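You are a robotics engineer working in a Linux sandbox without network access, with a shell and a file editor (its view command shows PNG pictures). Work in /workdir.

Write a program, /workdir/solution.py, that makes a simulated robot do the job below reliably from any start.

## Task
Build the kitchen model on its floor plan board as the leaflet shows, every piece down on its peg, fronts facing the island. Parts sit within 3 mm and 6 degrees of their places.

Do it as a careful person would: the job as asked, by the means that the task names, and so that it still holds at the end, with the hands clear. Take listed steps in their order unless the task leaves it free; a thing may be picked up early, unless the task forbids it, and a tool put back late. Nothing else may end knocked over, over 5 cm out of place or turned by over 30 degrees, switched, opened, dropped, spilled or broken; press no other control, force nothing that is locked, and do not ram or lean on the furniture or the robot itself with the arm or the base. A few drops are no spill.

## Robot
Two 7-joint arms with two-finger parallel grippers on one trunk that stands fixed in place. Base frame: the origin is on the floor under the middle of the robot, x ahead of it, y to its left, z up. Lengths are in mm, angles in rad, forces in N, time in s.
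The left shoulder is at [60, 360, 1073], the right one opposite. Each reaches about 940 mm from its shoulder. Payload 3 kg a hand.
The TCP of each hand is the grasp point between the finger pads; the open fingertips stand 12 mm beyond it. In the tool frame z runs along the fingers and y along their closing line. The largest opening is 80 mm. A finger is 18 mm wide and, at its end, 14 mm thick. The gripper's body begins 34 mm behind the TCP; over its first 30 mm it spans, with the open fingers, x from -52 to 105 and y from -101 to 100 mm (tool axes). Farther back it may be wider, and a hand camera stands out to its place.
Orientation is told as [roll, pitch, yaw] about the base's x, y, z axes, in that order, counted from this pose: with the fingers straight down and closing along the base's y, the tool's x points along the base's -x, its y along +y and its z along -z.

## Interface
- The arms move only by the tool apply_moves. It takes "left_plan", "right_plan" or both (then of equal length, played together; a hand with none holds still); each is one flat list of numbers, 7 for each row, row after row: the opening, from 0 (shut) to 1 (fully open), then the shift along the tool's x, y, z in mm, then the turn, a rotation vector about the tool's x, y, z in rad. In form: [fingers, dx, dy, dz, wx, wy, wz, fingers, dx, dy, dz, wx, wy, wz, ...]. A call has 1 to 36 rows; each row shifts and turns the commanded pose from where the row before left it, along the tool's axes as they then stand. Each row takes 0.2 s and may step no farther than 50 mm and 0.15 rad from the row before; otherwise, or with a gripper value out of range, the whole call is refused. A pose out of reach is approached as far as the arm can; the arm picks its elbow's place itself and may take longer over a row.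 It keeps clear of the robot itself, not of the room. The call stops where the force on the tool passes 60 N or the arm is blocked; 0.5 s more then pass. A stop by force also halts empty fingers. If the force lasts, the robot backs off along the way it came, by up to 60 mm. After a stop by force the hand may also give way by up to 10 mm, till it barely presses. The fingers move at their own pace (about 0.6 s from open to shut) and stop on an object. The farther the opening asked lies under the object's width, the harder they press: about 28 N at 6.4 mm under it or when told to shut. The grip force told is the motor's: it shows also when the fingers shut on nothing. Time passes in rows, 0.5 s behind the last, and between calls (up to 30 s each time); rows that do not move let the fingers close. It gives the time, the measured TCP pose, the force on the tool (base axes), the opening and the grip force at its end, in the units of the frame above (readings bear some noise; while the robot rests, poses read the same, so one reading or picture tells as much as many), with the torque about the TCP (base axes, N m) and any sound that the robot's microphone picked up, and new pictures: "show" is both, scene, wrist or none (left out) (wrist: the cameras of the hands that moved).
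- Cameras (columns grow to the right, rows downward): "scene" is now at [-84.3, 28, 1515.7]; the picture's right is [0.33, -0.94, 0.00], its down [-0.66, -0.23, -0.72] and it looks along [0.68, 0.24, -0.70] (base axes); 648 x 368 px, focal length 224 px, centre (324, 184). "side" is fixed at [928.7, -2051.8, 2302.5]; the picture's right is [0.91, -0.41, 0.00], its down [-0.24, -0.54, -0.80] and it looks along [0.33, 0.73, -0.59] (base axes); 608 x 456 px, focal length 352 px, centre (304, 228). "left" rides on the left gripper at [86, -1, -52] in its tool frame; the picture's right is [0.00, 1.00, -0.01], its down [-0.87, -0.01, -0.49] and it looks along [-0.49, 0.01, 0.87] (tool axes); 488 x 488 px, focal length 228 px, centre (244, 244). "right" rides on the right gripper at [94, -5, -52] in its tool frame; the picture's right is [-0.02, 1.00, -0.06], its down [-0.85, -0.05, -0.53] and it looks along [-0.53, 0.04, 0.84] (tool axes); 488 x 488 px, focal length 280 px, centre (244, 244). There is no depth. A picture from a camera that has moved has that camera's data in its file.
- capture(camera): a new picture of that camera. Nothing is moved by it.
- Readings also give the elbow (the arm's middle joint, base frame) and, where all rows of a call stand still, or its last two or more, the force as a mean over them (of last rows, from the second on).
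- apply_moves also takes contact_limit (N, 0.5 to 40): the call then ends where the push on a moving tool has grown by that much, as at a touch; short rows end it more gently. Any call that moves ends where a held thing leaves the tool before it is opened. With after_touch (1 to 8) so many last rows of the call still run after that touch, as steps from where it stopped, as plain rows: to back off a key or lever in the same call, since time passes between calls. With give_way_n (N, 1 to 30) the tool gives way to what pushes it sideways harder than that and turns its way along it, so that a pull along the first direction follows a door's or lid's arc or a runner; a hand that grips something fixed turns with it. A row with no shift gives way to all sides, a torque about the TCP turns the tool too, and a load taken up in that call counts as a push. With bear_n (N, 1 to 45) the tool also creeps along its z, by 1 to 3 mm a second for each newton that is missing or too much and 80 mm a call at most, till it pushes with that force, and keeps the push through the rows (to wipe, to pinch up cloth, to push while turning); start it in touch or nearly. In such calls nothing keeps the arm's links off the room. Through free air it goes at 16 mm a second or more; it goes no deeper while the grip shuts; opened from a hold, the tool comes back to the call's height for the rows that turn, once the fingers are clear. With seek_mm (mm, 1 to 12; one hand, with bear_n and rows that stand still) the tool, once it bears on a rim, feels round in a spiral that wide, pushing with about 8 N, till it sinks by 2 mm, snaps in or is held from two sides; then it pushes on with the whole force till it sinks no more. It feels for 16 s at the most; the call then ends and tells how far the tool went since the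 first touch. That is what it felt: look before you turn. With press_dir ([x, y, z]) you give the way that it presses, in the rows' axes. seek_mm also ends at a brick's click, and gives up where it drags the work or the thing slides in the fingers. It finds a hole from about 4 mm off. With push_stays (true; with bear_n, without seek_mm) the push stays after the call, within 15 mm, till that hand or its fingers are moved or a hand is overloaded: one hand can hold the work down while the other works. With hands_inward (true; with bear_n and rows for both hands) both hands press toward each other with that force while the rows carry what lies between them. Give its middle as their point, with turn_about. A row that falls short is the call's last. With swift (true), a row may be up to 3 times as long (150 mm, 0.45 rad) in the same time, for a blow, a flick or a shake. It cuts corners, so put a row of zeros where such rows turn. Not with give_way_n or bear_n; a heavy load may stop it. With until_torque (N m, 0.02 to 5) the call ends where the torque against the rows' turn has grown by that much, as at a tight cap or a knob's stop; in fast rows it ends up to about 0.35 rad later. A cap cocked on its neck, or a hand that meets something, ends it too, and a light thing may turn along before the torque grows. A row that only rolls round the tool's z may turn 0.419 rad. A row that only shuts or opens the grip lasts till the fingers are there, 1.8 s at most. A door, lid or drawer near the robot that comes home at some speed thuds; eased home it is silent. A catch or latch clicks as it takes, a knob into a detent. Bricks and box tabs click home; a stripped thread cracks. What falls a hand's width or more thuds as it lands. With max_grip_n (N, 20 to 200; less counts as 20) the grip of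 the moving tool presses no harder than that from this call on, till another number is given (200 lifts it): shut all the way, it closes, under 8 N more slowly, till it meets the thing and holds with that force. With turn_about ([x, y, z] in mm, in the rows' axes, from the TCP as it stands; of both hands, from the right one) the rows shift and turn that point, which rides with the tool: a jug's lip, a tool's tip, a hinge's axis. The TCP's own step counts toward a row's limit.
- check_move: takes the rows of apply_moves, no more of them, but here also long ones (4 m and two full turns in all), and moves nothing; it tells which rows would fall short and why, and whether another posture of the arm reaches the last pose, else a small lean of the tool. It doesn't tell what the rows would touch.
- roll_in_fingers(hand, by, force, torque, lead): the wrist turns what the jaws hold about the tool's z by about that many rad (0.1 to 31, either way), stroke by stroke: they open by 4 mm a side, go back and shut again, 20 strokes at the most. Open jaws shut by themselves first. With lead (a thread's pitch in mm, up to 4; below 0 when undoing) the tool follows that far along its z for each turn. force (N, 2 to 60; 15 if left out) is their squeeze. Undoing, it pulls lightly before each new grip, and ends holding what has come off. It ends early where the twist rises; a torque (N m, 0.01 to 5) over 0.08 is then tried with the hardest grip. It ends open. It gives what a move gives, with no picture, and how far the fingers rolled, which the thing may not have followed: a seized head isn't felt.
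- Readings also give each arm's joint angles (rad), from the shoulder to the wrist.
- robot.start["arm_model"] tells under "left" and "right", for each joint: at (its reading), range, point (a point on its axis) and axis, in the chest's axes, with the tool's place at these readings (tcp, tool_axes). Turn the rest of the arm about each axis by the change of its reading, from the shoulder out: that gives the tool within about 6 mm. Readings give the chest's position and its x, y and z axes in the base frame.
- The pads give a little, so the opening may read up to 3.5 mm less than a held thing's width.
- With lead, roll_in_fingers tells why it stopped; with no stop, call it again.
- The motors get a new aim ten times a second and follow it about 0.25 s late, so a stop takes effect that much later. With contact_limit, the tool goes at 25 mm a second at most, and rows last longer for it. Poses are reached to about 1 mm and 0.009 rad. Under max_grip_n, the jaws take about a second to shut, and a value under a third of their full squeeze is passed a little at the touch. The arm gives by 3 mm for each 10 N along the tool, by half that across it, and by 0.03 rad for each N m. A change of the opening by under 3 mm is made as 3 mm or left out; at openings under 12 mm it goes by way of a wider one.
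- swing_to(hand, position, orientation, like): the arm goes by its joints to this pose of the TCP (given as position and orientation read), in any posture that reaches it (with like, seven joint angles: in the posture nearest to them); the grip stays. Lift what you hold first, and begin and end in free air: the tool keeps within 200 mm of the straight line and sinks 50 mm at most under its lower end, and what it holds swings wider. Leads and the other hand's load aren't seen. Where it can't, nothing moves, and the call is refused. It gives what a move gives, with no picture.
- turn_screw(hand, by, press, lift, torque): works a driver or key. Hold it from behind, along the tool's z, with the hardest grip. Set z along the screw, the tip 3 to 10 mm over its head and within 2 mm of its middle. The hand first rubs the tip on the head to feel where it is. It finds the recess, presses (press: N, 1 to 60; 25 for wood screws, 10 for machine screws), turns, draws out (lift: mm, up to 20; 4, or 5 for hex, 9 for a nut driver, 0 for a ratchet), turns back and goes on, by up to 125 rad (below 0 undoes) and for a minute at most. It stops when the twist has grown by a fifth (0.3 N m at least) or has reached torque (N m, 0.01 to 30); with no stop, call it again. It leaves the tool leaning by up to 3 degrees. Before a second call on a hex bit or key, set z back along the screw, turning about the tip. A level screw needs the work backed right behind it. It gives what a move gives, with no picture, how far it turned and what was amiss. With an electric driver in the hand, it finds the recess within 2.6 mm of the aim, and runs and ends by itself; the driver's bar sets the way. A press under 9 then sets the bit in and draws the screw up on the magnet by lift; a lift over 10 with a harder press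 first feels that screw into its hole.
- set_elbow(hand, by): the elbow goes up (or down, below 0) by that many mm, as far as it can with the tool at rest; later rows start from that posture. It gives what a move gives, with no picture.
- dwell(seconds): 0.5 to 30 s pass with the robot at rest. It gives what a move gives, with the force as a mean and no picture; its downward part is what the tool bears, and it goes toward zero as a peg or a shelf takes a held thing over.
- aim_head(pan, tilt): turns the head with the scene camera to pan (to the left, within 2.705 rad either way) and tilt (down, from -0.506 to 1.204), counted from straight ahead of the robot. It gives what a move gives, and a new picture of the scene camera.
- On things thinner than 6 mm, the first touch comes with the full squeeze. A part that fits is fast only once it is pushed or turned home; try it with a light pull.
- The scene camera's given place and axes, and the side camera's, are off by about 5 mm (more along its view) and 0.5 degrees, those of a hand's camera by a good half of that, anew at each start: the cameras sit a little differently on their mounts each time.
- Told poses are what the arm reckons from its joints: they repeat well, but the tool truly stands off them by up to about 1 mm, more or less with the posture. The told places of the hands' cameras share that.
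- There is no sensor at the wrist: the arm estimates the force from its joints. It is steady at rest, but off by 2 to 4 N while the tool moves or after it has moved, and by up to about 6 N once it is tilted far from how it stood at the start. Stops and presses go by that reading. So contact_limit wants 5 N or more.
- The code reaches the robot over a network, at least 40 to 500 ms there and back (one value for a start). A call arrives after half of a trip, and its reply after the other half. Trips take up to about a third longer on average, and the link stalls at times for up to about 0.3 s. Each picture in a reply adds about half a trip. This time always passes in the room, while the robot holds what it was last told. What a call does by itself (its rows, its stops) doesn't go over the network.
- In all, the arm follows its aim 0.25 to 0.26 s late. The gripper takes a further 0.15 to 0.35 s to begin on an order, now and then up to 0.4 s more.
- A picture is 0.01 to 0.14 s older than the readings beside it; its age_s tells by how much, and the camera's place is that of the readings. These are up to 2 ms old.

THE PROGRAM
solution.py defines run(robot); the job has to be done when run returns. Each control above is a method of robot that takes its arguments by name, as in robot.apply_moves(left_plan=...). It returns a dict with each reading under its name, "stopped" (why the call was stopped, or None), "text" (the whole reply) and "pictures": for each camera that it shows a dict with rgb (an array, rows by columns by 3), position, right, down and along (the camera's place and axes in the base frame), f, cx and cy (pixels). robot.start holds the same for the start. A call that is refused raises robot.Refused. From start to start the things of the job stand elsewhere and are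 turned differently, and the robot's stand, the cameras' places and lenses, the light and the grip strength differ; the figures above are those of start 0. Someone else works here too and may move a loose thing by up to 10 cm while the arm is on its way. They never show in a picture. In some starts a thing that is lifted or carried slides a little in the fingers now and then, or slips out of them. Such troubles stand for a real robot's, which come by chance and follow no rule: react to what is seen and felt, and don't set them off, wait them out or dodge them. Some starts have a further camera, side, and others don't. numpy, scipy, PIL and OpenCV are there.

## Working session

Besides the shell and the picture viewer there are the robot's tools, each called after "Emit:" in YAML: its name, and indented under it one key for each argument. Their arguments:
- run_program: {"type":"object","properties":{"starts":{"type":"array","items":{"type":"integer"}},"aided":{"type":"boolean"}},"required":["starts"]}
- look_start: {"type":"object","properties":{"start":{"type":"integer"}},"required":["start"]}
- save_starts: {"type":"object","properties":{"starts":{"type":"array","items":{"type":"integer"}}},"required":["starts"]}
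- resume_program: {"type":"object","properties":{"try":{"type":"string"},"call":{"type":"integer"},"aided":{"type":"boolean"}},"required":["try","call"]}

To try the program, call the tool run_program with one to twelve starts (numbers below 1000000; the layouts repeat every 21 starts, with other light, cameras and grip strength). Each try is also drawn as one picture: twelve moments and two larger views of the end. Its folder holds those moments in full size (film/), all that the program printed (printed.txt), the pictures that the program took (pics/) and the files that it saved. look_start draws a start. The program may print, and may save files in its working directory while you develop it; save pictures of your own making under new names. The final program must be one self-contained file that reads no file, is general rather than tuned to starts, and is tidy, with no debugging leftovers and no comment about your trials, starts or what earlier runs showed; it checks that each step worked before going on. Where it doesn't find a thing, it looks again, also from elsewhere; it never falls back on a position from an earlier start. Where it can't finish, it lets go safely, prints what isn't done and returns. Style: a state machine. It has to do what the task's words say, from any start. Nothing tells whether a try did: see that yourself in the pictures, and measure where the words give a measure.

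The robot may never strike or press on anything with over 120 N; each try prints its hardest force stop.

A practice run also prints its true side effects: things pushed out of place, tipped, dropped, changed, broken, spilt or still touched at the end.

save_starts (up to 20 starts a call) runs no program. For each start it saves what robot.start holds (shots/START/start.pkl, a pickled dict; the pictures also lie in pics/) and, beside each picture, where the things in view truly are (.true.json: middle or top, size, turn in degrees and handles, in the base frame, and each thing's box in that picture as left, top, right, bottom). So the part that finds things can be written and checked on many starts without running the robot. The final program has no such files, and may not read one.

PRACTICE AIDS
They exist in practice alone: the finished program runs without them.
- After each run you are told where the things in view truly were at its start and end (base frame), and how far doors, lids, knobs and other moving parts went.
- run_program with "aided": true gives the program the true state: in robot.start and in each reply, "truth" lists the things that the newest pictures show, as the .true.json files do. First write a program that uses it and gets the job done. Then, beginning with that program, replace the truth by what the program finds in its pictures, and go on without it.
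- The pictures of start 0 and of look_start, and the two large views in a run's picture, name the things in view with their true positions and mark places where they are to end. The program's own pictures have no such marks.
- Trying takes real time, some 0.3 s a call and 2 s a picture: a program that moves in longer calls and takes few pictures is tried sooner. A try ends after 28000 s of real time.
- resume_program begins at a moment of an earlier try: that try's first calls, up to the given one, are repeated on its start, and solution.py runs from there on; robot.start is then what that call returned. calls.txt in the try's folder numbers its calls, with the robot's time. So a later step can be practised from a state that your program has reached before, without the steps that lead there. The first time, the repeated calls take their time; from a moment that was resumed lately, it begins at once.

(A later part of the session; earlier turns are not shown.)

```bash
cd /workdir/dev/src && cat 40_arm.py
```

```text
# ---------------------------------------------------------------- arms

UPPER_ARM, FOREARM, WRIST_OFFSET, HAND_LENGTH = 326.6, 392.8, 88.0, 207.0
SPAN = (222.0, 714.0)           # shoulder to wrist, folded and stretched
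TWIST = 2.72                    # usable turn of the last joint to either side of its middle
FULL_GAP = 80.0
DETOURS = ((0, 0), (15, 0), (30, 0), (50, 0), (70, 0), (95, 0), (120, 0), (145, 0), (30, 90), (80, 90), (140, 90),
           (80, 180), (140, 180), (220, 0), (220, 120), (320, 0), (400, 100))     # up, and back towards the robot
LINK_RADIUS, LINK_MARGIN = 58.0, 14.0


class Trouble(Exception):
    """A step didn't go as planned."""


class NoWay(Trouble):
    """The arm can't get to a pose."""


class Arm:
    """One arm: its readings, its commanded pose, its reach and the room that it takes."""

    def __init__(self, robot, hand):
        self.robot, self.hand = robot, hand
        self.side = 1.0 if hand == "left" else -1.0
        self.model = {key: np.array(value) for key, value in robot.start["arm_model"][hand].items()}
        self.chest = pose(robot.start["chest position"])
        self.shoulder = apply(self.chest, self.model["point"][0])
        self.read(robot.start)
        self.aim, self.opening = self.tool, min(self.gap, FULL_GAP)
        self.mount = np.zeros(6)
        self.first_shot = self.shoot()
        self.lens = inv(self.tool) @ self.first_shot.told

    def read(self, reply):
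        R = Rotation.from_euler("xyz", reply[self.hand + "_orientation"]).as_matrix() @ FINGERS_DOWN
        self.tool = pose(reply[self.hand + "_position"], R)
        self.gap = reply[self.hand + "_finger_gap"]
        self.force = np.array(reply[self.hand + "_wrist_force"])
        self.joints = np.array(reply[self.hand + "_joint angles"])
        self.reply = reply  #DEV
        self.stopped, self.text = reply["stopped"], reply["text"]

    def shoot(self):
        picture = self.robot.capture(camera=self.hand)["pictures"][self.hand]
        return Shot(picture, self.mount, self.tool, hand_screen(self.gap).at(self.tool))

    def preview(self, tool):
        """A shot with a stale picture, to tell what the camera would see from that tool pose."""
        shot = copy.copy(self.first_shot)
        shot.told, shot.blockers = tool @ self.lens, hand_screen(FULL_GAP).at(tool)
        return shot

    def follow(self, waypoints, pace=45.0, turn=0.14, opening=None, rest=1, **options):
        """Moves through the waypoints at that pace per row; tells whether the move ran without a stop."""
        if opening is not None:
            self.opening = float(np.clip(opening, 0, FULL_GAP))
        steps, at = [], self.aim
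        for target in waypoints:
            distance, angle = apart(at, target)
            count = int(np.ceil(max(distance / pace, angle / turn) - 1e-4))
            steps += [between(at, target, (i + 1) / count) for i in range(count)]
            at = target
        steps += [at] * max(rest, not steps)
        for first in range(0, len(steps), 36):
            rows, passed = [], [self.aim] + steps[first:first + 36]
            for step in steps[first:first + 36]:
                change = inv(self.aim) @ step
                rows += [self.opening / FULL_GAP, *change[:3, 3], *rotvec(change[:3, :3])]
                self.aim = step
            self.read(self.robot.apply_moves(**{self.hand + "_plan": [float(v) for v in rows]}, **options))
            distance, angle = apart(self.aim, self.tool)
            if self.stopped or distance > 8 or angle > 0.08:
                self.aim = nearest_on(passed, self.tool) if "row's line" in str(self.stopped) else self.tool
                return False
        return True

    def move(self, waypoints, pace=45.0, **options):
        if not self.follow(waypoints, pace, **options):
            raise Trouble(f"the {self.hand} arm was stopped ({self.stopped or 'it fell short'})")

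    def correction(self, target):
        """The aim that would bring the tool from where it reads to the target."""
        return target @ inv(self.tool) @ self.aim

    def home_in(self, target, point, tolerance):
        """Corrects the aim until a point that rides with the tool stands above its place at the target."""
        for share in (1.0, 0.7, 0.5):
            if np.linalg.norm((apply(target, point) - apply(self.tool, point))[:2]) < tolerance:
                break
            self.move([between(self.aim, self.correction(target), share)], 6.0, rest=0)

    def wrist(self, tools):
        """Where the hand hangs from the wrist, and the way from there to the wrist's middle."""
        along = tools[..., :3, 2]
        root = tools[..., :3, 3] - HAND_LENGTH * along
        back = self.shoulder - root
        return root, unit(back - along * np.sum(back * along, -1, keepdims=True))

    def span(self, tools):
        root, way = self.wrist(tools)
        return np.linalg.norm(root + WRIST_OFFSET * way - self.shoulder, axis=-1)

    def lean_and_heading(self, tools):
        """Splits orientations into a lean off the plumb line and a heading within the last joint's range."""
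        along, across = tools[..., :3, 2], tools[..., :3, 0]
        level = -across[..., :2] - along[..., :2] * (across[..., 2:] / np.maximum(1 - along[..., 2:], 1e-6))
        middle = self.easy_heading(tools)
        heading = middle + wrap(np.arctan2(level[..., 1], level[..., 0]) - middle)
        return unit(np.cross(-UP, along)) * np.arccos(np.clip(-along[..., 2:], -1, 1)), heading

    def easy_heading(self, tools):
        out = tools[..., :3, 3] - HAND_LENGTH * tools[..., :3, 2] - self.shoulder
        return np.arctan2(out[..., 1], out[..., 0]) - self.side * np.pi / 4

    def twist(self, tools):
        return np.abs(self.lean_and_heading(tools)[1] - self.easy_heading(tools))

    def reaches(self, tools, spare=0.0):
        span = self.span(tools)
        return (span > SPAN[0] + spare) & (span < SPAN[1] - spare) & (self.twist(tools) < TWIST)

    def within_reach(self, tool):
        """The pose, shifted level towards or away from the shoulder as far as the arm needs."""
        for _ in range(4):
            span = self.span(tool)
            excess = span - np.clip(span, SPAN[0] + 1, SPAN[1] - 1)
            if abs(excess) < 0.2:
                break
            tool = shifted(tool, -excess * unit((self.wrist(tool)[0] - self.shoulder) * [1, 1, 0]))
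        return tool

    def chain(self, joints):
        """The tool pose at these joint angles, the Jacobian (m, rad), and each joint's axis and point."""
        R, shift, axes, points = np.eye(3), self.chest[:3, 3], np.zeros((7, 3)), np.zeros((7, 3))
        for i, turn in enumerate(joints - self.model["at"]):
            axes[i], points[i] = R @ self.model["axis"][i], R @ self.model["point"][i] + shift
            step = rot(axes[i] * turn)
            R, shift = step @ R, step @ (shift - points[i]) + points[i]
        tool = pose(R @ self.model["tcp"] + shift, R @ self.model["tool_axes"].T)
        return tool, np.vstack([np.cross(axes, tool[:3, 3] - points).T / 1000, axes.T]), axes, points

    def solve(self, joints, target):
        """The nearest joint angles that put the tool at a pose close by, or None."""
        low, high = self.model["range"].T
        free = np.ones(7)
        for _ in range(8):
            tool, slopes, _, _ = self.chain(joints)
            turn = cv2.Rodrigues(target[:3, :3] @ tool[:3, :3].T)[0].ravel()
            error = np.concatenate([(target[:3, 3] - tool[:3, 3]) / 1000, turn])
            if np.abs(error).max() < 4e-4:
                return joints
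            slopes = slopes * free
            wanted = joints + slopes.T @ np.linalg.solve(slopes @ slopes.T + 1e-5 * np.eye(6), error)
            joints = np.clip(wanted, low + 0.01, high - 0.01)
            free *= joints == wanted
        return None

    def link_room(self, joints, obstacles):
        """How far the arm's links, taken as balls, stay from the obstacles."""
        _, _, axes, points = self.chain(joints)
        elbow, wrist = points[3], points[4]
        forearm = axes[4] * np.sign(axes[4] @ (elbow - wrist))
        balls = np.array([points[2], elbow + 45 * axes[3], elbow - 45 * axes[3], wrist + 320 * forearm,
                          wrist + 220 * forearm, wrist + 110 * forearm - self.side * 60 * axes[5],
                          wrist - self.side * 72 * axes[5], wrist])
        return obstacles.distances(balls).min() - LINK_RADIUS

    def swivel(self, joints):
        """How far the elbow stands beside the upright plane through shoulder and wrist."""
        points = self.chain(joints)[3]
        return (points[3] - points[0]) @ unit(np.cross(UP, points[4] - points[0]))

    def postures(self, joints, obstacles):
        """This posture, then those that the elbow can swing to while the tool rests, the most upright first."""
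        if abs(self.swivel(joints)) < 110:
            yield joints
        tool, found = self.chain(joints)[0], [joints]
        need = min(LINK_MARGIN, self.link_room(joints, obstacles) - 3)
        for sense in (-1, 1):
            q, way = joints, sense * np.linalg.svd(self.chain(joints)[1])[2][-1]
            for _ in range(10):
                idle = np.linalg.svd(self.chain(q)[1])[2][-1]
                way = idle * np.sign(idle @ way)
                q = self.solve(np.clip(q + 0.25 * way, *self.model["range"].T), tool)
                if q is None or self.link_room(q, obstacles) < need or abs(q[2]) > max(1.5, abs(joints[2])):
                    break
                found.append(q)
        yield from sorted(found, key=lambda q: abs(self.swivel(q)) + 40 * abs(q[2]) + 30 * abs(q[4])
                          - 1.5 * min(self.link_room(q, obstacles), 70))

    def track(self, joints, way, obstacles):
        """The postures in which the arm would follow the way, as far as it reaches and stays clear."""
        need, passed = min(LINK_MARGIN, self.link_room(joints, obstacles) - 1), []
        for tool in way:
            joints = self.solve(joints, tool)
            if joints is None or self.link_room(joints, obstacles) < need:
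                break
            passed.append(joints)
        return passed

    def legs(self, joints, way, obstacles, beyond=()):
        """Splits a way into legs (posture to start in, poses, last posture) that keep the links clear, or None.

        The poses beyond its end have to be open to the arm without a further change of posture.
        """
        legs = []
        while len(legs) < 5:
            best = (joints, [])
            for posture in self.postures(joints, obstacles):
                passed = self.track(posture, [*way, *beyond], obstacles)
                if len(passed) == len(way) + len(beyond):
                    return legs + [(posture, way, passed[-1])]
                best = max(best, (posture, passed), key=lambda option: len(option[1]))
            count = min(len(best[1]) - 1, len(way))
            if count < 1:
                break
            joints = best[1][count - 1]
            legs.append((best[0], way[:count], joints))
            way = way[count:]
        return None

    def take_posture(self, joints):
        """Swings the elbow in small steps, so that the tool stays where it is."""
        start = self.joints
        count = int(np.ceil(np.abs(joints - start).max() / 0.4 - 0.15))
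        orientation = Rotation.from_matrix(self.aim[:3, :3] @ FINGERS_DOWN).as_euler("xyz")
        for i in range(count):
            like = start + (joints - start) * (i + 1) / count
            self.read(self.robot.swing_to(hand=self.hand, position=self.aim[:3, 3].tolist(),
                                          orientation=orientation.tolist(), like=like.tolist()))
            log("swing", self.hand, like, self.joints, apart(self.aim, self.tool), self.text.split("\n")[0])  #DEV

    def travel(self, goal, body, obstacles, beyond=(), pace=45.0):
        """Goes to the goal by a clear way, ready for the poses beyond it."""
        way = self.route(self.aim, goal, body, obstacles)
        legs = way and self.legs(self.joints, way, obstacles, beyond)
        if not legs:
            log("no way", way is None, self.aim[:3, 3], goal[:3, 3], self.joints)  #DEV
            raise NoWay(f"the {self.hand} arm has no clear way")
        for posture, poses, _ in legs:
            self.take_posture(posture)
            if poses and not self.confirms(poses):
                raise NoWay(f"the {self.hand} arm doesn't reach")
            if poses:
                self.move(poses, pace)

    def confirms(self, waypoints):
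        """Asks the robot whether it can follow the waypoints from where it stands."""
        keep = np.unique(np.linspace(0, len(waypoints) - 1, min(36, len(waypoints))).round().astype(int))
        rows, at = [], self.aim
        for i in keep:
            change = inv(at) @ waypoints[i]
            rows += [self.opening / FULL_GAP, *change[:3, 3], *rotvec(change[:3, :3])]
            at = waypoints[i]
        try:
            return "fall short" not in self.robot.check_move(**{self.hand + "_plan": [float(v) for v in rows]})["text"]
        except self.robot.Refused:
            return False

    def body(self, gap):
        """The hand with its camera and bracket, in the tool frame."""
        camera = Boxes.spanning((-14, 14, -14, 14, -27, 1)).at(self.lens)
        bracket = Boxes.spanning((30, self.lens[0, 3], -12, 12, -100, self.lens[2, 3] - 16))
        return hand_boxes(gap) + camera + bracket

    def wrist_boxes(self, tools):
        root, way = self.wrist(tools)
        frames = tools.copy()
        frames[:, :3] = np.stack([way, np.cross(tools[:, :3, 2], way), tools[:, :3, 2], root], -1)
        return Boxes.spanning((30, 150, 56 * self.side, -120 * self.side, -70, 55)).at_each(frames)

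    def sweep(self, start, goal, step=30.0):
        """Poses from start to goal that turn the hand the way round that its last joint allows."""
        (lean0, heading0), (lean1, heading1) = self.lean_and_heading(start), self.lean_and_heading(goal)
        travel = goal[:3, 3] - start[:3, 3]
        turn = np.hypot(heading1 - heading0, np.linalg.norm(lean1 - lean0))
        count = max(1, int(np.ceil(max(np.linalg.norm(travel) / step, turn / 0.125))))
        return [pose(start[:3, 3] + k * travel,
                     rot(lean0 + k * (lean1 - lean0)) @ rot_z(heading0 + k * (heading1 - heading0)) @ FINGERS_DOWN)
                for k in np.arange(1, count + 1) / count]

    def clearances(self, tools, body, obstacles, far=24.0):
        """How far the hand, with what it holds, and the wrist stay from the obstacles at each pose."""
        hand = body.at_each(tools).gaps(obstacles, far).reshape(len(tools), len(body) * len(obstacles))
        return np.hstack([hand, self.wrist_boxes(tools).gaps(obstacles, far)]).min(1, initial=far)

    def route(self, start, goal, body, obstacles, margin=14.0):
        """The lowest way from start to goal that keeps the body clear, or None."""
        ends = np.array([start, goal])
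        rooms = self.clearances(ends, body, obstacles)
        floor = max(start[2, 3], goal[2, 3])
        for rise, pull in DETOURS:
            corners = [shifted(end, (floor + rise - end[2, 3]) * UP) for end in ends]
            if pull:
                corners[1:1] = [shifted(corner, pull * unit([-1, -0.5 * self.side, 0])) for corner in corners]
            corners = [start] + [self.within_reach(corner) for corner in corners] + [goal]
            way = [self.within_reach(tool) for a, b in zip(corners, corners[1:])
                   if max(apart(a, b)) > 0.01 for tool in self.sweep(a, b, 42.0)][:-1] + [goal]
            tools = np.array(way + [between(a, b, 0.5) for a, b in zip([start] + way, way)])
            away = np.linalg.norm(tools[:, None, :3, 3] - ends[:, :3, 3], axis=2)
            aside = (np.linalg.norm(tools[:, None, :2, 3] - ends[:, :2, 3], axis=2)
                     + 70 * np.linalg.norm(tools[:, None, :3, :3] - ends[:, :3, :3], axis=(2, 3)))
            need = np.minimum(margin, (rooms - 1.5 + 0.4 * aside + 0.2 * np.maximum(away - 130, 0)).min(1))
            if np.all(self.clearances(tools, body, obstacles, margin) >= need):
                return way
        return None

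    def viewpoints(self, chance, points, ways, near, obstacles, count=12000):
        """Clear poses, drawn by chance, from which the camera faces one of the points from about its way."""
        pick = chance.integers(len(points), size=count)
        outward = unit(ways[pick] + chance.normal(0, 0.25, (count, 3)))
        eyes = points[pick] + outward * near * chance.uniform(0.7, 1.8, (count, 1))
        leans, headings = chance.normal(0, 0.35, (count, 3)) * [1, 1, 0], chance.uniform(-np.pi, np.pi, (count, 1)) * UP
        tools = np.tile(np.eye(4), (count, 1, 1))
        tools[:, :3, :3] = (Rotation.from_rotvec(leans) * Rotation.from_rotvec(headings)).as_matrix() @ FINGERS_DOWN
        tools[:, :3, 3] = eyes - tools[:, :3, :3] @ self.lens[:3, 3]
        facing = np.sum(tools[:, :3, :3] @ self.lens[:3, 2] * outward, 1) < -0.87
        ahead = (tools[:, 0, 3] > 280) & (tools[:, 1, 3] * self.side > -300)
        tools = tools[facing & ahead & (np.linalg.norm(leans, axis=1) < 0.7) & self.reaches(tools, 10)][:600]
        return tools[self.clearances(tools, self.body(FULL_GAP), obstacles) > 18][:250]
```

```bash
cd /workdir/dev/src && cat 70_job.py
```

```text
# ---------------------------------------------------------------- the job

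OVERVIEWS = (   # rounds of places to look for the board from, for each arm: x, y, heading and lean
    (((380, 330, 0, 0.15), (520, 330, -0.7, 0)), ((380, -100, 0, 0.15), (560, -120, 0.7, 0))),
    (((600, 250, 0, -0.3), (420, 300, -1.4, 0)), ((600, -100, 0, -0.3), (420, -150, 1.4, 0))))
OVERVIEW_HEIGHT = 1140.0
MOST_TROUBLES, MOST_MOVES, MOST_PRESSES, MOST_INSPECTIONS = 10, 80, 9, 3


class State(enum.Enum):
    OVERVIEW = enum.auto()      # find the table and the board
    CALIBRATE = enum.auto()     # measure the board and the hands' cameras
    SEARCH = enum.auto()        # look for what is missing or in doubt
    CHOOSE = enum.auto()        # plan the next move
    TIP_UP = enum.auto()        # stand a wall up that lies on its face
    REACH = enum.auto()         # go above the piece and see that all is in place
    GRASP = enum.auto()         # take the piece and lift it
    CARRY = enum.auto()         # bring it above its seat or a free place
    SEAT = enum.auto()          # lower it on its peg
    SET_DOWN = enum.auto()      # lower it on a free place
    RELEASE = enum.auto()       # let go and see how it stands
    RECOVER = enum.auto()       # free the hand after a trouble
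    INSPECT = enum.auto()       # look the whole model over
    FINISH = enum.auto()        # take the hands away and report


class Job:
    """The state machine. Each state is the method of its name, which gives the next state."""

    def __init__(self, robot):
        self.robot = robot
        self.arms = [Arm(robot, hand) for hand in HANDS]
        self.scene = self.lookout = self.planner = None
        self.move = None
        self.held = None        # the pose of the held piece in the tool frame
        self.leads = []         # places near which something has to be looked for
        self.unproven = set()   # pieces whose fronts haven't been seen
        self.troubles = collections.Counter()
        self.moves = self.inspections = 0
        self.approved = False

    def run(self):
        state = State.OVERVIEW
        while state:
            log(f"== {state.name} t={max(a.reply['t'] for a in self.arms)}")  #DEV
            try:
                state = getattr(self, state.name.lower())()
            except (Trouble, self.robot.Refused) as trouble:
                state = self.after(trouble, state)

    def after(self, trouble, state):
        """The state to go on with after a trouble."""
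        print(f"{state.name.lower()}: {trouble}")
        log("TROUBLE", state.name, trouble)  #DEV
        step = self.scene and self.scene.next_piece()
        self.troubles[step] += 1
        if state is State.FINISH:
            return None
        return State.RECOVER if self.planner and self.troubles[step] < MOST_TROUBLES else State.FINISH

    def overview(self):
        shots = []
        for arm in self.arms:
            raised = shifted(arm.aim, (OVERVIEW_HEIGHT - arm.aim[2, 3]) * UP)
            arm.move([raised, pose((380, arm.side * 330, OVERVIEW_HEIGHT), FINGERS_DOWN)], opening=FULL_GAP)
        for places in OVERVIEWS:
            for arm, views in zip(self.arms, places):
                for x, y, heading, lean in views:
                    view = pose((x, y, OVERVIEW_HEIGHT), rot_z(heading) @ rot([0, lean, 0]) @ FINGERS_DOWN)
                    arm.follow(arm.sweep(arm.aim, view, 45))
                    shots.append(arm.shoot())
                    record(None, shots[-1])  #DEV
            merit, board, scale = find_board(shots)
            log("overview", merit, six(board), scale)  #DEV
            if merit > 0.3:
                self.scene = Scene(find_table(shots, board), board, scale)
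                self.lookout = Lookout(self.scene, self.arms)
                return State.CALIBRATE
        raise Trouble("the floor plan board isn't to be seen")

    def calibrate(self):
        scene, shots = self.scene, []
        for _ in range(2):
            shots += [shot for arm in self.arms[::-1] for shot in self.lookout.look_at_board(arm)]
            board, scale = fit_board(shots, scene.board, scene.scale, Boxes(), (8, 6, 4))
            if agreement(shots, BOARD.scaled(scale), board, slack=3)[0] < 0.6:
                _, board, scale = find_board(shots)
            board, scale = fit_board(shots, board, scale, Boxes(), (5, 4, 3, 2, 1.5, 1.5), [a.mount for a in self.arms])
            log("calibrated", agreement(shots, BOARD.scaled(scale), board), six(board), scale, [a.mount for a in self.arms])  #DEV
            if agreement(shots, BOARD.scaled(scale), board)[0] > 0.6:
                scene.measure(board, scale)
                self.planner = Planner(scene, self.arms)
                return State.SEARCH
        raise Trouble("the close pictures don't show the board")

    def search(self):
        scene, lookout = self.scene, self.lookout
        places = self.leads + [scene.middle(name) for name in lookout.doubts if name in scene.poses]
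        shots = lookout.look_over(places or None)
        if not places:
            scene.leaflet = find_leaflet(shots, scene.table)
        lookout.review(places, shots)
        self.leads, lookout.doubts, fallen = [], set(), bool(places)
        for rounds_left in (3, 2, 1, 0):
            found = lookout.find(shots, fallen)
            unsure = [name for name in found if name in ORDER and not lookout.certain(name, shots)]
            missing = [name for name in ORDER if name not in scene.poses]
            log("found", found, "unsure", unsure, "missing", missing)  #DEV
            if not (rounds_left and unsure + missing):
                break
            shots += lookout.look_around(unsure, 2 + len(unsure)) if unsure else []
            shots += lookout.look_over() if missing else []
            fallen |= bool(missing) and rounds_left < 3
            for family in FAMILIES:
                for name in set(family) & set(found) if set(family) & set(unsure + missing) else ():
                    scene.forget(name)
        self.unproven -= set(found)
        self.unproven |= {name for name in found if name in unsure or not upright(scene.poses[name])}
        compare(scene, found)  #DEV
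        return State.CHOOSE

    def choose(self):
        name = self.scene.next_piece()
        if self.lookout.doubts or self.leads:
            return State.SEARCH
        if name is None:
            return State.INSPECT
        if self.moves >= MOST_MOVES:
            return State.FINISH
        self.move = None
        if name not in self.scene.poses:
            raise Trouble(f"the {name} isn't to be seen")
        self.move = self.planner.next_move()
        if not self.move:
            self.leads.append(self.scene.middle(name))
            raise Trouble(f"no hand can get the {name} to its peg")
        self.moves += 1
        return State.REACH

    def tip_up(self):
        pass

    def reach(self):
        scene, move, arm = self.scene, self.move, self.move.arm
        self.lookout.make_way_for(arm)
        body = arm.body(move.opening)
        rise = scene.floor + (TALL + 8) * scene.scale + 15 - body.at(move.entry).bottom()
        above = arm.within_reach(shifted(move.entry, max(rise, 40) * UP))
        arm.opening = move.opening
        arm.travel(above, body, scene.headroom(), arm.sweep(above, move.entry) + [move.tool])
        self.sight()
        return State.SEARCH if self.lookout.doubts else State.GRASP

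    def sight(self):
        """Looks at the piece to be taken, and corrects the move by what is seen."""
        scene, move, name = self.scene, self.move, self.move.name
        shot, before = self.lookout.shoot(move.arm), scene.poses[name]
        spread = [2, 2, 0, 0, 0, 0.05 * (turns_alike(name) < 3 or not upright(before))]
        scene.poses[name] = fit_pose([shot], scene.kit[name], before, scene.screens(name), spread, (8, 5, 3, 1.5))
        change = scene.poses[name] @ inv(before)
        move.entry, move.tool = change @ move.entry, change @ move.tool
        self.lookout.check(shot)
        log("sight", name, six(inv(before) @ scene.poses[name]), "tool", six(inv(move.entry) @ move.arm.tool)); compare(scene, [name])  #DEV

    def grasp(self):
        scene, move, arm, name = self.scene, self.move, self.move.arm, self.move.name
        body = arm.body(move.opening)
        depth = scene.boxes(name).top() - body.at(move.entry).bottom()
        arm.travel(shifted(move.entry, (depth + 10) * UP), body, scene.things() + scene.top(), [move.entry, move.tool], 30)
        arm.move([move.entry], 5, contact_limit=8)
        self.sight()
        if name in self.lookout.doubts:
            raise Trouble(f"the {name} isn't between the fingers")
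        arm.home_in(move.entry, np.zeros(3), 1.0)
        arm.move([arm.aim @ inv(move.entry) @ move.tool], 10, opening=0, rest=5)
        log("closed", arm.gap, move.width, arm.force)  #DEV
        if not -4 < arm.gap - move.width < 2:
            raise Trouble(f"the fingers haven't got the {name} squarely")
        self.held = pinched(inv(arm.tool) @ move.tool) @ inv(move.grip)
        arm.move([shifted(arm.aim, 25 * UP)], 8)
        return State.CARRY

    def holding(self):
        return self.held is not None and self.move.arm.gap > self.move.width - 6

    def goal(self):
        """The tool pose that has the held piece at its target."""
        move = self.move
        return (self.scene.seat(move.name) @ move.turn if move.target is None else move.target) @ inv(self.held)

    def load(self):
        """The hand with the held piece, in the tool frame."""
        return self.move.arm.body(self.move.width) + self.scene.boxes(self.move.name, self.held)

    def carry(self):
        scene, move, arm, name = self.scene, self.move, self.move.arm, self.move.name
        things, low = scene.things(name) + scene.top(), peg_height(name) * scene.scale + 6
        aside, rise = self.planner.approach(name, self.goal() @ self.held, self.load().at(self.goal()))
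        for height in (max(rise, low + 12), low):
            arm.travel(shifted(self.goal(), aside + height * UP), self.load(), things, [self.goal()], 30)
            self.take_aim()
        return State.SEAT if move.target is None else State.SET_DOWN

    def take_aim(self):
        """Looks at the held piece and at its target, and sees that the hand still has room there."""
        scene, move, arm, name = self.scene, self.move, self.move.arm, self.move.name
        if not self.holding():
            raise Trouble(f"the {name} has slipped out of the fingers")
        scene.poses[name] = arm.tool @ self.held
        shot = self.lookout.shoot(arm)
        self.held = fit_held(shot, scene.kit[name], self.held)
        scene.poses[name] = arm.tool @ self.held
        if move.target is None:
            self.lookout.fit_base(name, shot)
        self.lookout.check(shot, name)
        compare(scene, [name, CARRIERS.get(name, "board")])  #DEV
        if self.lookout.doubts & {"board", CARRIERS.get(name)} and move.target is None:
            raise Trouble(f"the peg of the {name} isn't where it was")
        if move.target is None and not self.planner.has_room(move, self.goal()):
            raise Trouble(f"the {name} has slid too far in the fingers")

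    def press(self, goal, limit):
        """Lowers the held piece till it bears; gives its height above the goal."""
        arm = self.move.arm
        arm.follow([shifted(arm.aim, (goal[2, 3] - arm.tool[2, 3] - 3 - limit / 3) * UP)], 2, rest=0, contact_limit=limit)
        log("press", six(inv(goal) @ arm.tool), arm.force, arm.stopped)  #DEV
        if not self.holding():
            raise Trouble(f"the {self.move.name} has slipped out of the fingers")
        return arm.tool[2, 3] - goal[2, 3]

    def seat(self):
        arm, name, misses = self.move.arm, self.move.name, []
        peg = peg_height(name) * self.scene.scale
        for _ in range(MOST_PRESSES):
            goal, foot = self.goal(), self.held[:3, 3]
            hover = shifted(goal, next_offset(goal[:3, 1], misses) + (peg + 3) * UP)
            arm.move([arm.correction(hover)], 4, rest=0)
            arm.home_in(hover, foot, 0.6)
            tried = apply(arm.tool, foot) - apply(goal, foot)
            height = self.press(goal, 6)
            if 1.5 < height < peg - 2:
                height = self.press(goal, 14)
            log("tried", name, goal[:3, :3].T @ (tried * [1, 1, 0]), height)  #DEV
            if height < 2.8:
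                return State.RELEASE
            misses.append(tried)
            arm.move([shifted(arm.aim, (peg + 4 - height) * UP)], 4)
            self.take_aim()
        raise Trouble(f"the {name} doesn't go down on its peg")

    def set_down(self):
        goal = self.goal()
        self.move.arm.move([shifted(goal, 8 * UP)], 6, rest=0)
        if self.press(goal, 6) > 3:
            self.press(goal, 9)
        return State.RELEASE

    def release(self):
        scene, move, arm, name = self.scene, self.move, self.move.arm, self.move.name
        goal = self.goal() @ self.held
        scene.poses[name] = shifted(goal, ((arm.tool @ self.held)[:3, 3] - goal[:3, 3]) * [1, 1, 0])
        self.let_go(self.planner.opening(name, arm, arm.tool, move.width))
        shot = self.lookout.shoot(arm)
        spread = [1, 1, 0, 0, 0, 0.03 * (turns_alike(name) < 3)]
        scene.poses[name] = fit_pose([shot], scene.kit[name], scene.poses[name], scene.screens(name), spread)
        self.lookout.confirmed.pop(name, None)
        self.lookout.check(shot)
        log("released", name, six(inv(goal) @ scene.poses[name])); compare(scene, [name])  #DEV
        if move.target is None:
            scene.poses[name] = scene.poses[name] @ inv(move.turn)
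            scene.seated.append(name)
            if not scene.sits(name, scene.poses[name]):
                self.lookout.doubts.add(name)
        elif name in self.unproven:
            self.lose(name)
        self.withdraw(arm)
        return State.CHOOSE

    def let_go(self, opening):
        """Opens the fingers and lifts them off the piece."""
        arm, self.held = self.move.arm, None
        arm.follow([], opening=opening)
        top = self.scene.boxes(self.move.name).top()
        arm.move([shifted(arm.aim, max(10, top + 20 - arm.body(opening).at(arm.tool).bottom()) * UP)], 10)

    def withdraw(self, arm):
        """Lifts the hand above all that stands on the table."""
        rise = self.scene.floor + (TALL + 8) * self.scene.scale + 15 - arm.body(arm.opening).at(arm.tool).bottom()
        if rise > 0:
            arm.move([arm.within_reach(shifted(arm.aim, rise * UP))], 30, rest=0)

    def lose(self, name):
        """Forgets a piece, so that it is looked for where it was last."""
        self.leads.append(self.scene.middle(name))
        self.scene.forget(name)

    def recover(self):
        move, scene = self.move, self.scene
        if move and self.held is not None:
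            scene.poses[move.name] = move.arm.tool @ self.held
            if self.holding():
                self.planner.setbacks.append((move.arm.hand, self.goal()))
                move.arm.follow([shifted(move.arm.aim, 15 * UP)], 8)
                move.target = self.planner.refuge(move, self.held)
                return State.CARRY
            self.held = None
            self.lose(move.name)
        elif move and move.name in scene.poses:
            self.planner.setbacks.append((move.arm.hand, move.tool))
            self.leads.append(scene.middle(move.name))
            move.arm.follow([], opening=max(move.opening, move.arm.opening))
        self.move = None
        for arm in self.arms:
            self.withdraw(arm)
        return State.SEARCH

    def inspect(self):
        scene = self.scene
        self.inspections += 1
        shots = self.lookout.look_around(ORDER, 7)
        self.lookout.review([scene.middle(name) for name in ORDER], shots)
        self.approved = scene.next_piece() is None
        compare(scene, ORDER)  #DEV
        if self.approved or self.inspections >= MOST_INSPECTIONS:
            return State.FINISH
        self.leads += [scene.seat(name)[:3, 3] for name in ORDER if name not in scene.poses]
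        return State.CHOOSE

    def finish(self):
        undone = [name for name in ORDER if not self.scene or name not in self.scene.seated]
        print("Not on their pegs: " + ", ".join(undone) if undone else
              "The model is built." if self.approved else "The model is built, but not looked over.")
        if self.holding():
            arm = self.move.arm
            drop = self.load().at(arm.tool).bottom() - self.scene.floor + 3
            arm.follow([shifted(arm.aim, -drop * UP)], 3, contact_limit=6)
            self.scene.poses[self.move.name] = arm.tool @ self.held
            self.let_go(self.move.width + FINGER_PLAY)
        for arm in self.arms if self.lookout else ():
            self.withdraw(arm)
            self.lookout.park(arm)


def pinched(offset):
    """What is left of a piece's offset in the tool frame once the pads have squared it."""
    return pose(offset[:3, 3] * [1, 0, 1], rot(rotvec(offset[:3, :3]) * [0, 1, 0]))


def next_offset(closing, misses):
    """The level offset at which the peg most likely is, after misses at these. It is surest along the closing line."""
    grid = level_grid((-5, -5), (5.1, 5.1), 0.25, 0)
    along = grid @ unit(closing * [1, 1, 0])
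    odds = np.exp(-0.5 * (np.sum(grid ** 2, 2) / 2.0 ** 2 + along ** 2 / 1.8 ** 2))
    for miss in misses:
        odds *= ramp(np.linalg.norm(grid[..., :2] - miss[:2], axis=2), 0.8, 1.9)
    return grid.reshape(-1, 3)[ndimage.gaussian_filter(odds, 2.5).argmax()]


def run(robot):
    robot = spy(robot)  #DEV
    Job(robot).run()
    report()  #DEV
```

```bash
cd /workdir/dev/src && cat 35_hunt.py 50_grips.py 60_scene.py
```

```text
def best_shots(shots, point, blockers, count=6):
    """A few shots that show the point from close by and from different sides."""
    shots = [shot for shot in shots if shot.sees(point[None], blockers, 12)[0]]
    rays = np.array([shot.eye - point for shot in shots]).reshape(-1, 3)
    worth, chosen = 1 / np.maximum(np.linalg.norm(rays, axis=1), 200), []
    for _ in range(min(count, len(shots))):
        i = worth.argmax()
        if chosen and worth[i] < 1 / 800:
            break
        chosen.append(shots[i])
        worth *= np.clip(np.linalg.norm(unit(rays) - unit(rays[i]), axis=1) / 0.6, 0, 1) ** 0.5
    return chosen


def upright(T):
    return T[2, 2] > 0.99


def settle(shots, name, shape, guess, blockers):
    """The fits near a guess, tried also turned by quarters, the best first: merit and pose."""
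    middle, fits = apply(guess, shape.middle), []
    shots = best_shots(shots, middle, blockers, 7)
    sides = np.sort(shape.size[np.argsort(np.abs(guess[2, :3]))[:2]])
    alike = turns_alike(name) if abs(guess[2, 2]) > 0.99 else 1
    propped = name == "wall" and guess[2, 1] > 0.9
    spread = [4, 4, 3 * propped, 0.08 * propped, 0.08 * propped, 0.15 * (alike < 3)]
    for yaw in np.arange(0, 6.2 / alike, np.pi / 2 if sides[1] < 1.3 * sides[0] else np.pi)[:1 if propped else 4]:
        T = fit_pose(shots, shape, nudged(guess, np.array([0, 0, 0, 0, 0, yaw]), middle), blockers, spread, (4, 2.5, 1.5))
        fits.append((merit_of(shots, shape, T, blockers), T))
    return sorted(fits, key=lambda fit: -fit[0])


def refit(shots, name, shape, T, blockers):
    """The fit near a pose: at its height and lean, unless the shots clearly show others. Gives merit and pose."""
    yaw = 0.1 * (turns_alike(name) < 3 or not upright(T))
    level = fit_pose(shots, shape, T, blockers, [3, 3, 0, 0, 0, yaw], (5, 3, 1.5))
    leaning = fit_pose(shots, shape, level, blockers, [4, 4, 5, 0.15, 0.15, yaw], (8, 6, 4, 2.5, 1.5))
    merits = [merit_of(shots, shape, fit, blockers) for fit in (level, leaning)]
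    log("  refit", name, np.array(merits), six(inv(level) @ leaning))  #DEV
    return (merits[1], leaning) if merits[1] > merits[0] + 0.15 else (merits[0], level)


def fit_held(shot, shape, held):
    """The pose of a held piece in the tool frame: as it was, unless the shot clearly shows that it has slid."""
    def fitted(turn, spread, reaches):
        T = fit_pose([shot], shape, shot.tool @ pose(R=rot([0, turn, 0])) @ held, Boxes(), spread, reaches, shot.tool)
        return merit_of([shot], shape, T, Boxes()), inv(shot.tool) @ T

    kept = fitted(0, [0.05, 0.3, 0.05, 0.002, 0.002, 0.002], (3, 2, 1.5))
    slid = max((fitted(turn, [3, 0.3, 3, 0.002, 0.1, 0.002], (12, 8, 5, 3, 1.5)) for turn in (0, -0.15, 0.15, -0.35, 0.35)),
               key=lambda fit: fit[0])
    change = pinched(slid[1] @ inv(held))
    log("held", kept[0], six(kept[1] @ inv(held)), slid[0], six(slid[1] @ inv(held)), (change @ held - held)[:3, 3])  #DEV
    moved = np.linalg.norm(apply(change @ held, shape.hull) - apply(held, shape.hull), axis=1).max()
    return change @ held if moved > 1.8 and slid[0] > max(kept[0] + 0.08, 0.3) else held


class Search:
    """Looks for pieces in a set of shots, wherever these show nothing that is known already."""

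    STEP = 2.5

    def __init__(self, shots, scene):
        self.shots, self.scene = shots, scene
        half = np.array(TABLE_SIZE) / 2 + 10
        self.grid = np.float32(apply(scene.table, level_grid(-half, half, self.STEP, 0)) * [1, 1, 0])
        self.free = [shot.free_of(scene.screens() + scene.boxes("board")[1:]) for shot in shots]
        self._layers = {}

    def layer(self, tone, height):
        """For each place at that height, how much the shots show that tone there, or which way their edges run."""
        key = tone, 3 * round(height / 3)
        if key not in self._layers:
            points, total, weights = self.grid + key[1] * UP, 0.0, 0.03
            for shot, free in zip(self.shots, self.free):
                pixels = shot.project(points)
                weight = sample(free, pixels) * np.minimum(1, 300 / np.linalg.norm(points - shot.eye, axis=2)) ** 3
                if tone == "edge":
                    dy, dx = np.gradient(sample(shot.channel("soft"), pixels), axis=(0, 1))
                    values = np.sum((dx + 1j * dy) ** 2, 2) / (np.sum(dx * dx + dy * dy, 2) + 0.045 ** 2)
                else:
                    values = sample(shot.likeness(tone), pixels)
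                total, weights = total + weight * values, weights + weight
            self._layers[key] = total / weights
        return self._layers[key]

    def filled(self, shape, T):
        """For each place, how well the key part of a shape that rests like T could have its middle there."""
        box, tone = shape.key[0].at(T), shape.key[1]
        if box.top() < shape.boxes.at(T).top() - 10 and tone == "dark":
            return ndimage.gaussian_filter(self.layer("plain", box.top()), 6)
        tones = ("dark", "stone") if tone == "dark" else (tone,)
        low, high = (np.minimum(1, sum(self.layer(tone, box.centres[0, 2] + share * box.extents()[0, 2])
                                       for tone in tones)) for share in (-0.55, 0.85))
        blur = 0.45 * box.extents()[0, :2].min() / self.STEP
        return ndimage.gaussian_filter(np.sqrt(low * high), blur, mode="constant")

    def guesses(self, name, R, floor, count):
        """Rough poses of a piece that rests at that height with orientation R, bar a turn, each with a score."""
        shape = self.scene.kit[name]
        T = shape.resting(R, floor * UP)
        T = shifted(T, -shape.key[0].at(T).centres[0] * [1, 1, 0])
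        filled = self.filled(shape, T)
        rows, columns = np.nonzero(filled > 0.35)
        places = self.grid[rows, columns] + shape.key[0].at(T).centres
        free = self.scene.pieces("rest").distances(places) > 0.3 * shape.size.min()
        free &= self.scene.floor_at(places) < floor + 2
        rows, columns = rows[free], columns[free]
        rims = shape.samples[np.abs(shape.samples[:, 1] @ R[2]) < 0.4]
        rims = rims[~shape.cores.hide(shape.middle + 1e5 * R[2], rims[:, 0])]
        rims = rims[::max(1, len(rims) // 48)]
        points, tangents = apply(T, rims[:, 0]), rims[:, 1] @ R.T @ [1, 1j, 0]
        weights = np.where((rims[:, 2:4] @ R[2]).max(1) > 0.9, 1.0, 0.6)
        layers = [np.complex64(np.pad(self.layer("edge", z), 60)).ravel() for z in points[:, 2]]
        patches = shape.skin[:, 1] @ R[2] > 0.9
        patches &= ~np.isin(shape.skin_tones, (shape.key[1], "plain", "stone"))
        spots = apply(T, shape.skin[patches, 0])
        tones = [np.pad(self.layer(tone, z), 60).ravel() for tone, z in zip(shape.skin_tones[patches], spots[:, 2])]
        stride = self.grid.shape[1] + 120
        cells = (rows + 60) * stride + columns + 60
        alike = max(turns_alike(name), 2 * (name in CABINETS)) if abs(R[2, 2]) > 0.99 else 1
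        yaws = np.arange(0, 6.27 / alike, min(0.26, 8 / np.linalg.norm(np.abs(R[:2]) @ shape.size)))
        scores = np.zeros((len(yaws), len(cells)), np.float32)
        for score, turn in zip(scores, np.exp(1j * yaws)):
            offsets = np.round(points @ [1, 1j, 0] * turn / self.STEP)
            for layer, offset, way in zip(layers, offsets, np.complex64(weights * np.conj(tangents * turn) ** 2)):
                score -= (layer[cells + int(offset.imag * stride + offset.real)] * way).real
            for layer, offset in zip(tones, np.round(spots @ [1, 1j, 0] * turn / self.STEP)):
                score += 0.4 * weights.sum() / len(spots) * layer[cells + int(offset.imag * stride + offset.real)]
        best = (0.1 + scores.max(0) / weights.sum()) * np.minimum(filled[rows, columns], 0.6 if len(spots) else 0.8)
        for _ in range(min(count, len(cells))):
            i = best.argmax()
            if best[i] > 0.05:
                turn = self.scene.table[:3, :3] @ rot_z(yaws[scores[:, i].argmax()])
                yield best[i], pose(self.grid[rows[i], columns[i]], turn) @ T
            best[np.hypot(rows - rows[i], columns - columns[i]) * self.STEP < max(22, 0.4 * np.median(shape.size))] = 0

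    def candidates(self, name, ways, count):
        """The best fits of a piece that rests in one of these ways (orientation, height): merit and pose."""
        guesses = sorted((g for way in ways for g in self.guesses(name, *way, count)), key=lambda g: -g[0])
        return [settle(self.shots, name, self.scene.kit[name], T, self.scene.screens())[0]
                for score, T in guesses[:count + len(ways)] if score > 0.45 * guesses[0][0]]

    def find(self, names, ways, least=0.25):
        """Shares the places that fit out among pieces that look alike; gives merit and pose by name."""
        found = [(merit, i, T) for i, name in enumerate(names)
                 for merit, T in self.candidates(name, ways(name), len(names) + 1) if merit > least]
        sites, best = [], {}
        for merit, i, T in sorted(found, key=lambda fit: -fit[0]):
            boxes = self.scene.boxes(names[i], T)
            j = next((j for j, site in enumerate(sites) if site.gap(boxes) < -3), len(sites))
            sites += [boxes] * (j == len(sites))
            best.setdefault((i, j), (merit, T))
        merits = np.zeros((len(names), len(sites)))
        for (i, j), (merit, _) in best.items():
            merits[i, j] = merit
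        log(names, merits.round(2).tolist())  #DEV
        return {names[i]: best[i, j] for i, j in zip(*linear_sum_assignment(-merits)) if (i, j) in best}


# ---------------------------------------------------------------- grips

PAD = np.array([[x, z] for x in np.linspace(-8.5, 8.5, 18) for z in np.linspace(-5.5, 11.5, 18)])
FLIP = pose(R=rot_z(np.pi))
FINGER_PLAY = 7.0       # how much wider than a piece the fingers open at least


def grip_zones(name):
    """Pairs of opposite faces to hold a piece by: closing axis, span of the part between them, and a cost."""
    if name in CABINETS:
        half, height = CABINETS[name][0] / 2, CABINETS[name][1]
        return [(axis, (-half, half, -DEPTH / 2, DEPTH / 2, 0, height), 0) for axis in range(3)]
    if name in STOOLS:
        return [(0, (-10, 10, -12, 12, 24, 44), 0), (0, (-9.5, 9.5, -5, 5, 0, 6), 2), (2, (-7, 7, -7, 7, 0, 38), 1)]
    return {"wall": [(1, (-49, 49, -22, 8, 68, TALL), 0), (1, (-49, 49, -8, 8, 0, 64), 0.3),
                     (2, (-49, 49, -22, -8, 68, TALL), 1)],
            "island": [(1, (-38, 38, -22, 22, 0, 43), 0), (0, (27.5, 38, -11, 11, 36.5, 43), 1),
                       (2, (-38, 38, -22, 22, 0, 43), 1)],
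            "slab": [(0, (-17.5, 17.5, 8.5, 20.5, 10.5, 15), 0.5), (1, (-9, 9, 8.5, 20.5, 10.5, 15), 1),
                     (1, (-9, 9, -28.5, 28.5, 1, 12), 0), (2, (-26, 26, -9, 6, 0, 10.5), 1)],
            "hob": [(axis, (-25, 25, -12, 12, 0, 9), 0) for axis in range(3)],
            "bowl": [(0, (-9, 9, -11, 11, 1, 21), 0), (2, (-6, 6, -6, 6, 0, 15), 1)]}[name]


def zone_grips(axis, span):
    """Tool poses in the piece's frame that put the pads on a zone, and the share of the pad that bears."""
    plane = [i for i in range(3) if i != axis]
    low, high = span[plane].T
    spots = [[(a + b) / 2] + [end + way * inset for inset in (8, 20) if b - a > 2 * inset + 9
                              for end, way in ((a, 1), (b, -1))] for a, b in zip(low, high)]
    for angle, spot in itertools.product(np.radians(np.arange(0, 360, 15)), itertools.product(*spots)):
        along = np.zeros(3)
        along[plane] = np.cos(angle), np.sin(angle)
        R = np.array([np.cross(np.eye(3)[axis], along), np.eye(3)[axis], along]).T
        sideways, ahead = R[plane, 0], R[plane, 2]
        beyond = 8.5 * np.abs(ahead) + 9 * np.abs(sideways) + 1 - np.where(ahead > 0, high - spot, spot - low)
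        tcp = span.mean(1)
        tcp[plane] = spot - 3.5 * ahead - np.sign(ahead) * np.maximum(beyond, 0) * (
            np.abs(ahead) > np.where(high - low > (high - low).min(), 0.75, 0.45))
        pad = tcp[plane] + PAD @ [sideways, ahead]
        yield pose(tcp, R), np.all((pad > low) & (pad < high), 1).mean()


def hand_costs(arm, tools, gap, obstacles, floor):
    """How awkward each tool pose is for the arm; infinite where the hand has no room."""
    body = arm.body(gap)
    hands = body.at_each(tools)
    gaps = hands.gaps(obstacles, 14.0).min(1, initial=14.0).reshape(-1, len(body))
    heights = (hands.centres[:, 2] - hands.extents()[:, 2] - floor).reshape(-1, len(body))
    fingers, rest = gaps[:, :4].min(1), np.minimum(gaps, heights)[:, 4:].min(1)
    rest = np.minimum(rest, arm.wrist_boxes(tools).gaps(obstacles, 14.0).min(1, initial=14.0))
    span = arm.span(tools)
    costs = (2.0 * np.arccos(np.clip(-tools[:, 2, 2], -1, 1)) + np.maximum(0, 8 - fingers) / 5 + (14 - rest) / 8
             + 0.12 * arm.twist(tools) ** 2 + np.maximum(0, 20 - np.minimum(span - SPAN[0], SPAN[1] - span)) / 20)
    return np.where((fingers > 0.8) & (rest > 3.5) & (heights.min(1) > 0.5) & arm.reaches(tools), costs, np.inf)


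class Grips:
    """The ways to hold one piece."""

    def __init__(self, name, shape, scale):
        self.shape = shape
        turns = turns_alike(name)
        self.alike = np.array([pose(R=rot_z(2 * np.pi * i / turns)) for i in range(turns)])
        rows = []
        for axis, span, cost in grip_zones(name):
            span = np.reshape(span, (3, 2)) * scale
            width = np.ptp(span[axis])
            if width < FULL_GAP - 12:
                poses, bearing = map(np.array, zip(*zone_grips(axis, span)))
                rows += [(T @ turn, width, cost + 1.5 * (1 - share / bearing.max())) for turn in (np.eye(4), FLIP)
                         for T, share in zip(poses, bearing) if share > 0.25 * bearing.max()]
        self.poses, self.widths, self.costs = map(np.array, zip(*rows))
        self.fitting = {}

    def fit(self, arm, down):
        """Which grips leave the hand clear of the piece itself, also as it leaves it against the way down."""
        key = arm.hand, *np.round(down * 2)
        if key not in self.fitting:
            boxes = Boxes.union(self.shape.boxes.at(pose(depth * unit(key[1:]))) for depth in (0, 20, 45))
            fits = np.zeros(len(self.poses), bool)
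            for width in set(self.widths):
                pick, body = self.widths == width, arm.body(width + 6)
                gaps = body.at_each(self.poses[pick]).gaps(boxes, 4.0).min(1).reshape(-1, len(body))
                fits[pick] = (gaps[:, :4].min(1) > 0.3) & (gaps[:, 4:].min(1) > 3)
            self.fitting[key] = fits
        return self.fitting[key]

    def rate(self, arm, places, obstacles, floor, among=True):
        """The cost of each grip (infinite where the arm can't) and its tool pose, for the piece at each place.

        The places differ only by a turn about the upright.
        """
        tools = np.asarray(places)[:, None, None] @ (self.alike[:, None] @ self.poses)
        usable = self.fit(arm, -places[0][2, :3]) & among & (tools[..., 2, 2] < -0.45) & (np.abs(tools[..., 2, 1]) < 0.72)
        usable[usable] = arm.reaches(tools[usable]) & arm.reaches(shifted(tools[usable], 50 * UP))
        costs = np.full(usable.shape, np.inf)
        middle = apply(places[0], self.shape.middle)
        for width in set(self.widths[usable.any((0, 1))]):
            pick = usable & (self.widths == width)
            chosen = tools[pick]
            lever = np.sum(np.cross(middle - chosen[:, :3, 3], UP) * chosen[:, :3, 1], 1)
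            costs[pick] = hand_costs(arm, chosen, width + FINGER_PLAY, obstacles, floor) + np.abs(lever) / 15
        best = np.arange(len(places))[:, None], costs.argmin(1), np.arange(len(self.poses))
        return costs[best] + self.costs, tools[best]

    def rate_tilted(self, arm, T, tilt, obstacles, floor):
        """The same for a hand that leans sideways and tips the piece towards itself: costs, first and last poses."""
        square = T @ self.alike[0] @ self.poses
        costs, entries, tools = np.full(len(square), np.inf), square.copy(), square.copy()
        roll, side = pose(R=rot([tilt, 0, 0])), -np.sign(tilt)
        level = self.fit(arm, -T[2, :3]) & (square[:, 2, 2] < -0.6) & (np.abs(square[:, 2, 1]) < 0.1)
        for width in set(self.widths[level]):
            pick, gap = level & (self.widths == width), tilted_gap(width, tilt)
            entries[pick] = square[pick] @ pose((0, side * (width / 2 + 3), 12)) @ roll @ pose((0, -side * gap / 2, -12))
            for i in np.flatnonzero(pick):
                turned = nudged(T, np.concatenate([np.zeros(3), tilt * square[i, :3, 0]]))
                tools[i] = shifted(turned, (self.lowest(T) - self.lowest(turned)) * UP) @ self.poses[i]
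            costs[pick] = np.maximum(hand_costs(arm, entries[pick], gap, obstacles, floor),
                                     hand_costs(arm, tools[pick], width + FINGER_PLAY, obstacles, floor))
        return costs + self.costs + 1 + 5 * abs(tilt), entries, tools

    def lowest(self, T):
        return apply(T, self.shape.hull)[:, 2].min()


def tilted_gap(width, tilt):
    return min(FULL_GAP, (width + FINGER_PLAY) / np.cos(tilt) + 50 * abs(tilt))


# ---------------------------------------------------------------- what is where

class Scene:
    """The table, the board and the pieces, as last seen."""

    def __init__(self, table, board, scale):
        self.table, self.poses, self.seated = table, {}, []
        self.measure(board, scale)

    def measure(self, board, scale):
        """Takes the table's height and the kit's size from the board."""
        self.poses["board"], self.scale, self.kit, self.floor = board, scale, kit_at(scale), board[2, 3]
        self.table = shifted(self.table, (self.floor - self.table[2, 3]) * UP)
        self.leaflet = self.table @ shifted(LEAFLET_PLACE, (-20, 55, 0))

    @property
    def board(self):
        return self.poses["board"]

    def loose(self):
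        return [name for name in ORDER if name in self.poses and name not in self.seated]

    def next_piece(self):
        return next((name for name in ORDER if name not in self.seated), None)

    def unseat(self, name):
        """Takes a piece, and what it carries, off the list of the seated ones."""
        self.seated = [other for other in self.seated if other != name]
        for other in self.riders(name):
            self.unseat(other)

    def forget(self, name):
        self.unseat(name)
        self.poses.pop(name, None)

    def riders(self, name):
        return [other for other in self.seated if CARRIERS.get(other, "board") == name]

    def update(self, name, T):
        """Gives a thing a new pose; what is seated on it goes along."""
        for other in self.riders(name):
            self.update(other, T @ inv(self.poses[name]) @ self.poses[other])
        self.poses[name] = T

    def sits(self, name, T):
        """Whether a piece at that pose is down on its peg."""
        offset, turns = inv(self.seat(name)) @ T, turns_alike(name)
        return (np.hypot(*offset[:2, 3]) < 2.8 and abs(offset[2, 3]) < 3 and offset[2, 2] > np.cos(0.08)
                and (turns > 2 or abs(wrap(yaw_of(offset) * turns)) < 0.1 * turns))

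    def seat(self, name):
        """Where a piece belongs, going by the thing that carries it."""
        base = CARRIERS[name] if CARRIERS.get(name) in self.seated else "board"
        own = inv(SEATS.get(base, np.eye(4))) @ SEATS[name]
        return self.poses[base] @ pose(own[:3, 3] * self.scale, own[:3, :3])

    def boxes(self, name, T=None):
        return self.kit[name].boxes.at(self.poses[name] if T is None else T)

    def middle(self, name):
        return apply(self.poses[name], self.kit[name].middle)

    def pieces(self, *without):
        return Boxes.union(self.boxes(name) for name in self.poses if name not in ("board", *without))

    def screens(self, *without):
        """What can hide a piece from a camera."""
        return self.pieces(*without) + LEAFLET.at(self.leaflet)

    def things(self, *without):
        """All that stands on or around the table."""
        return ROOM.at(self.table) + LEAFLET.grown(6).at(self.leaflet) + self.boxes("board") + self.pieces(*without)

    def top(self, height=0.0):
        """The table top, with a layer of that height on it."""
        x, y = np.array(TABLE_SIZE) / 2
        return Boxes.spanning((-x, x, -y, y, -40, height)).at(self.table)

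    def headroom(self):
        """What an empty hand keeps clear of until it has looked: all that a piece could fill."""
        return self.things() + self.top((TALL + 8) * self.scale)

    def floor_at(self, points):
        """The height of the table or the board under the points."""
        inside = np.abs(apply(inv(self.board), points)[..., :2]) < self.kit["board"].size[:2] / 2
        return self.floor + inside.all(-1) * BOARD_TOP * self.scale
```

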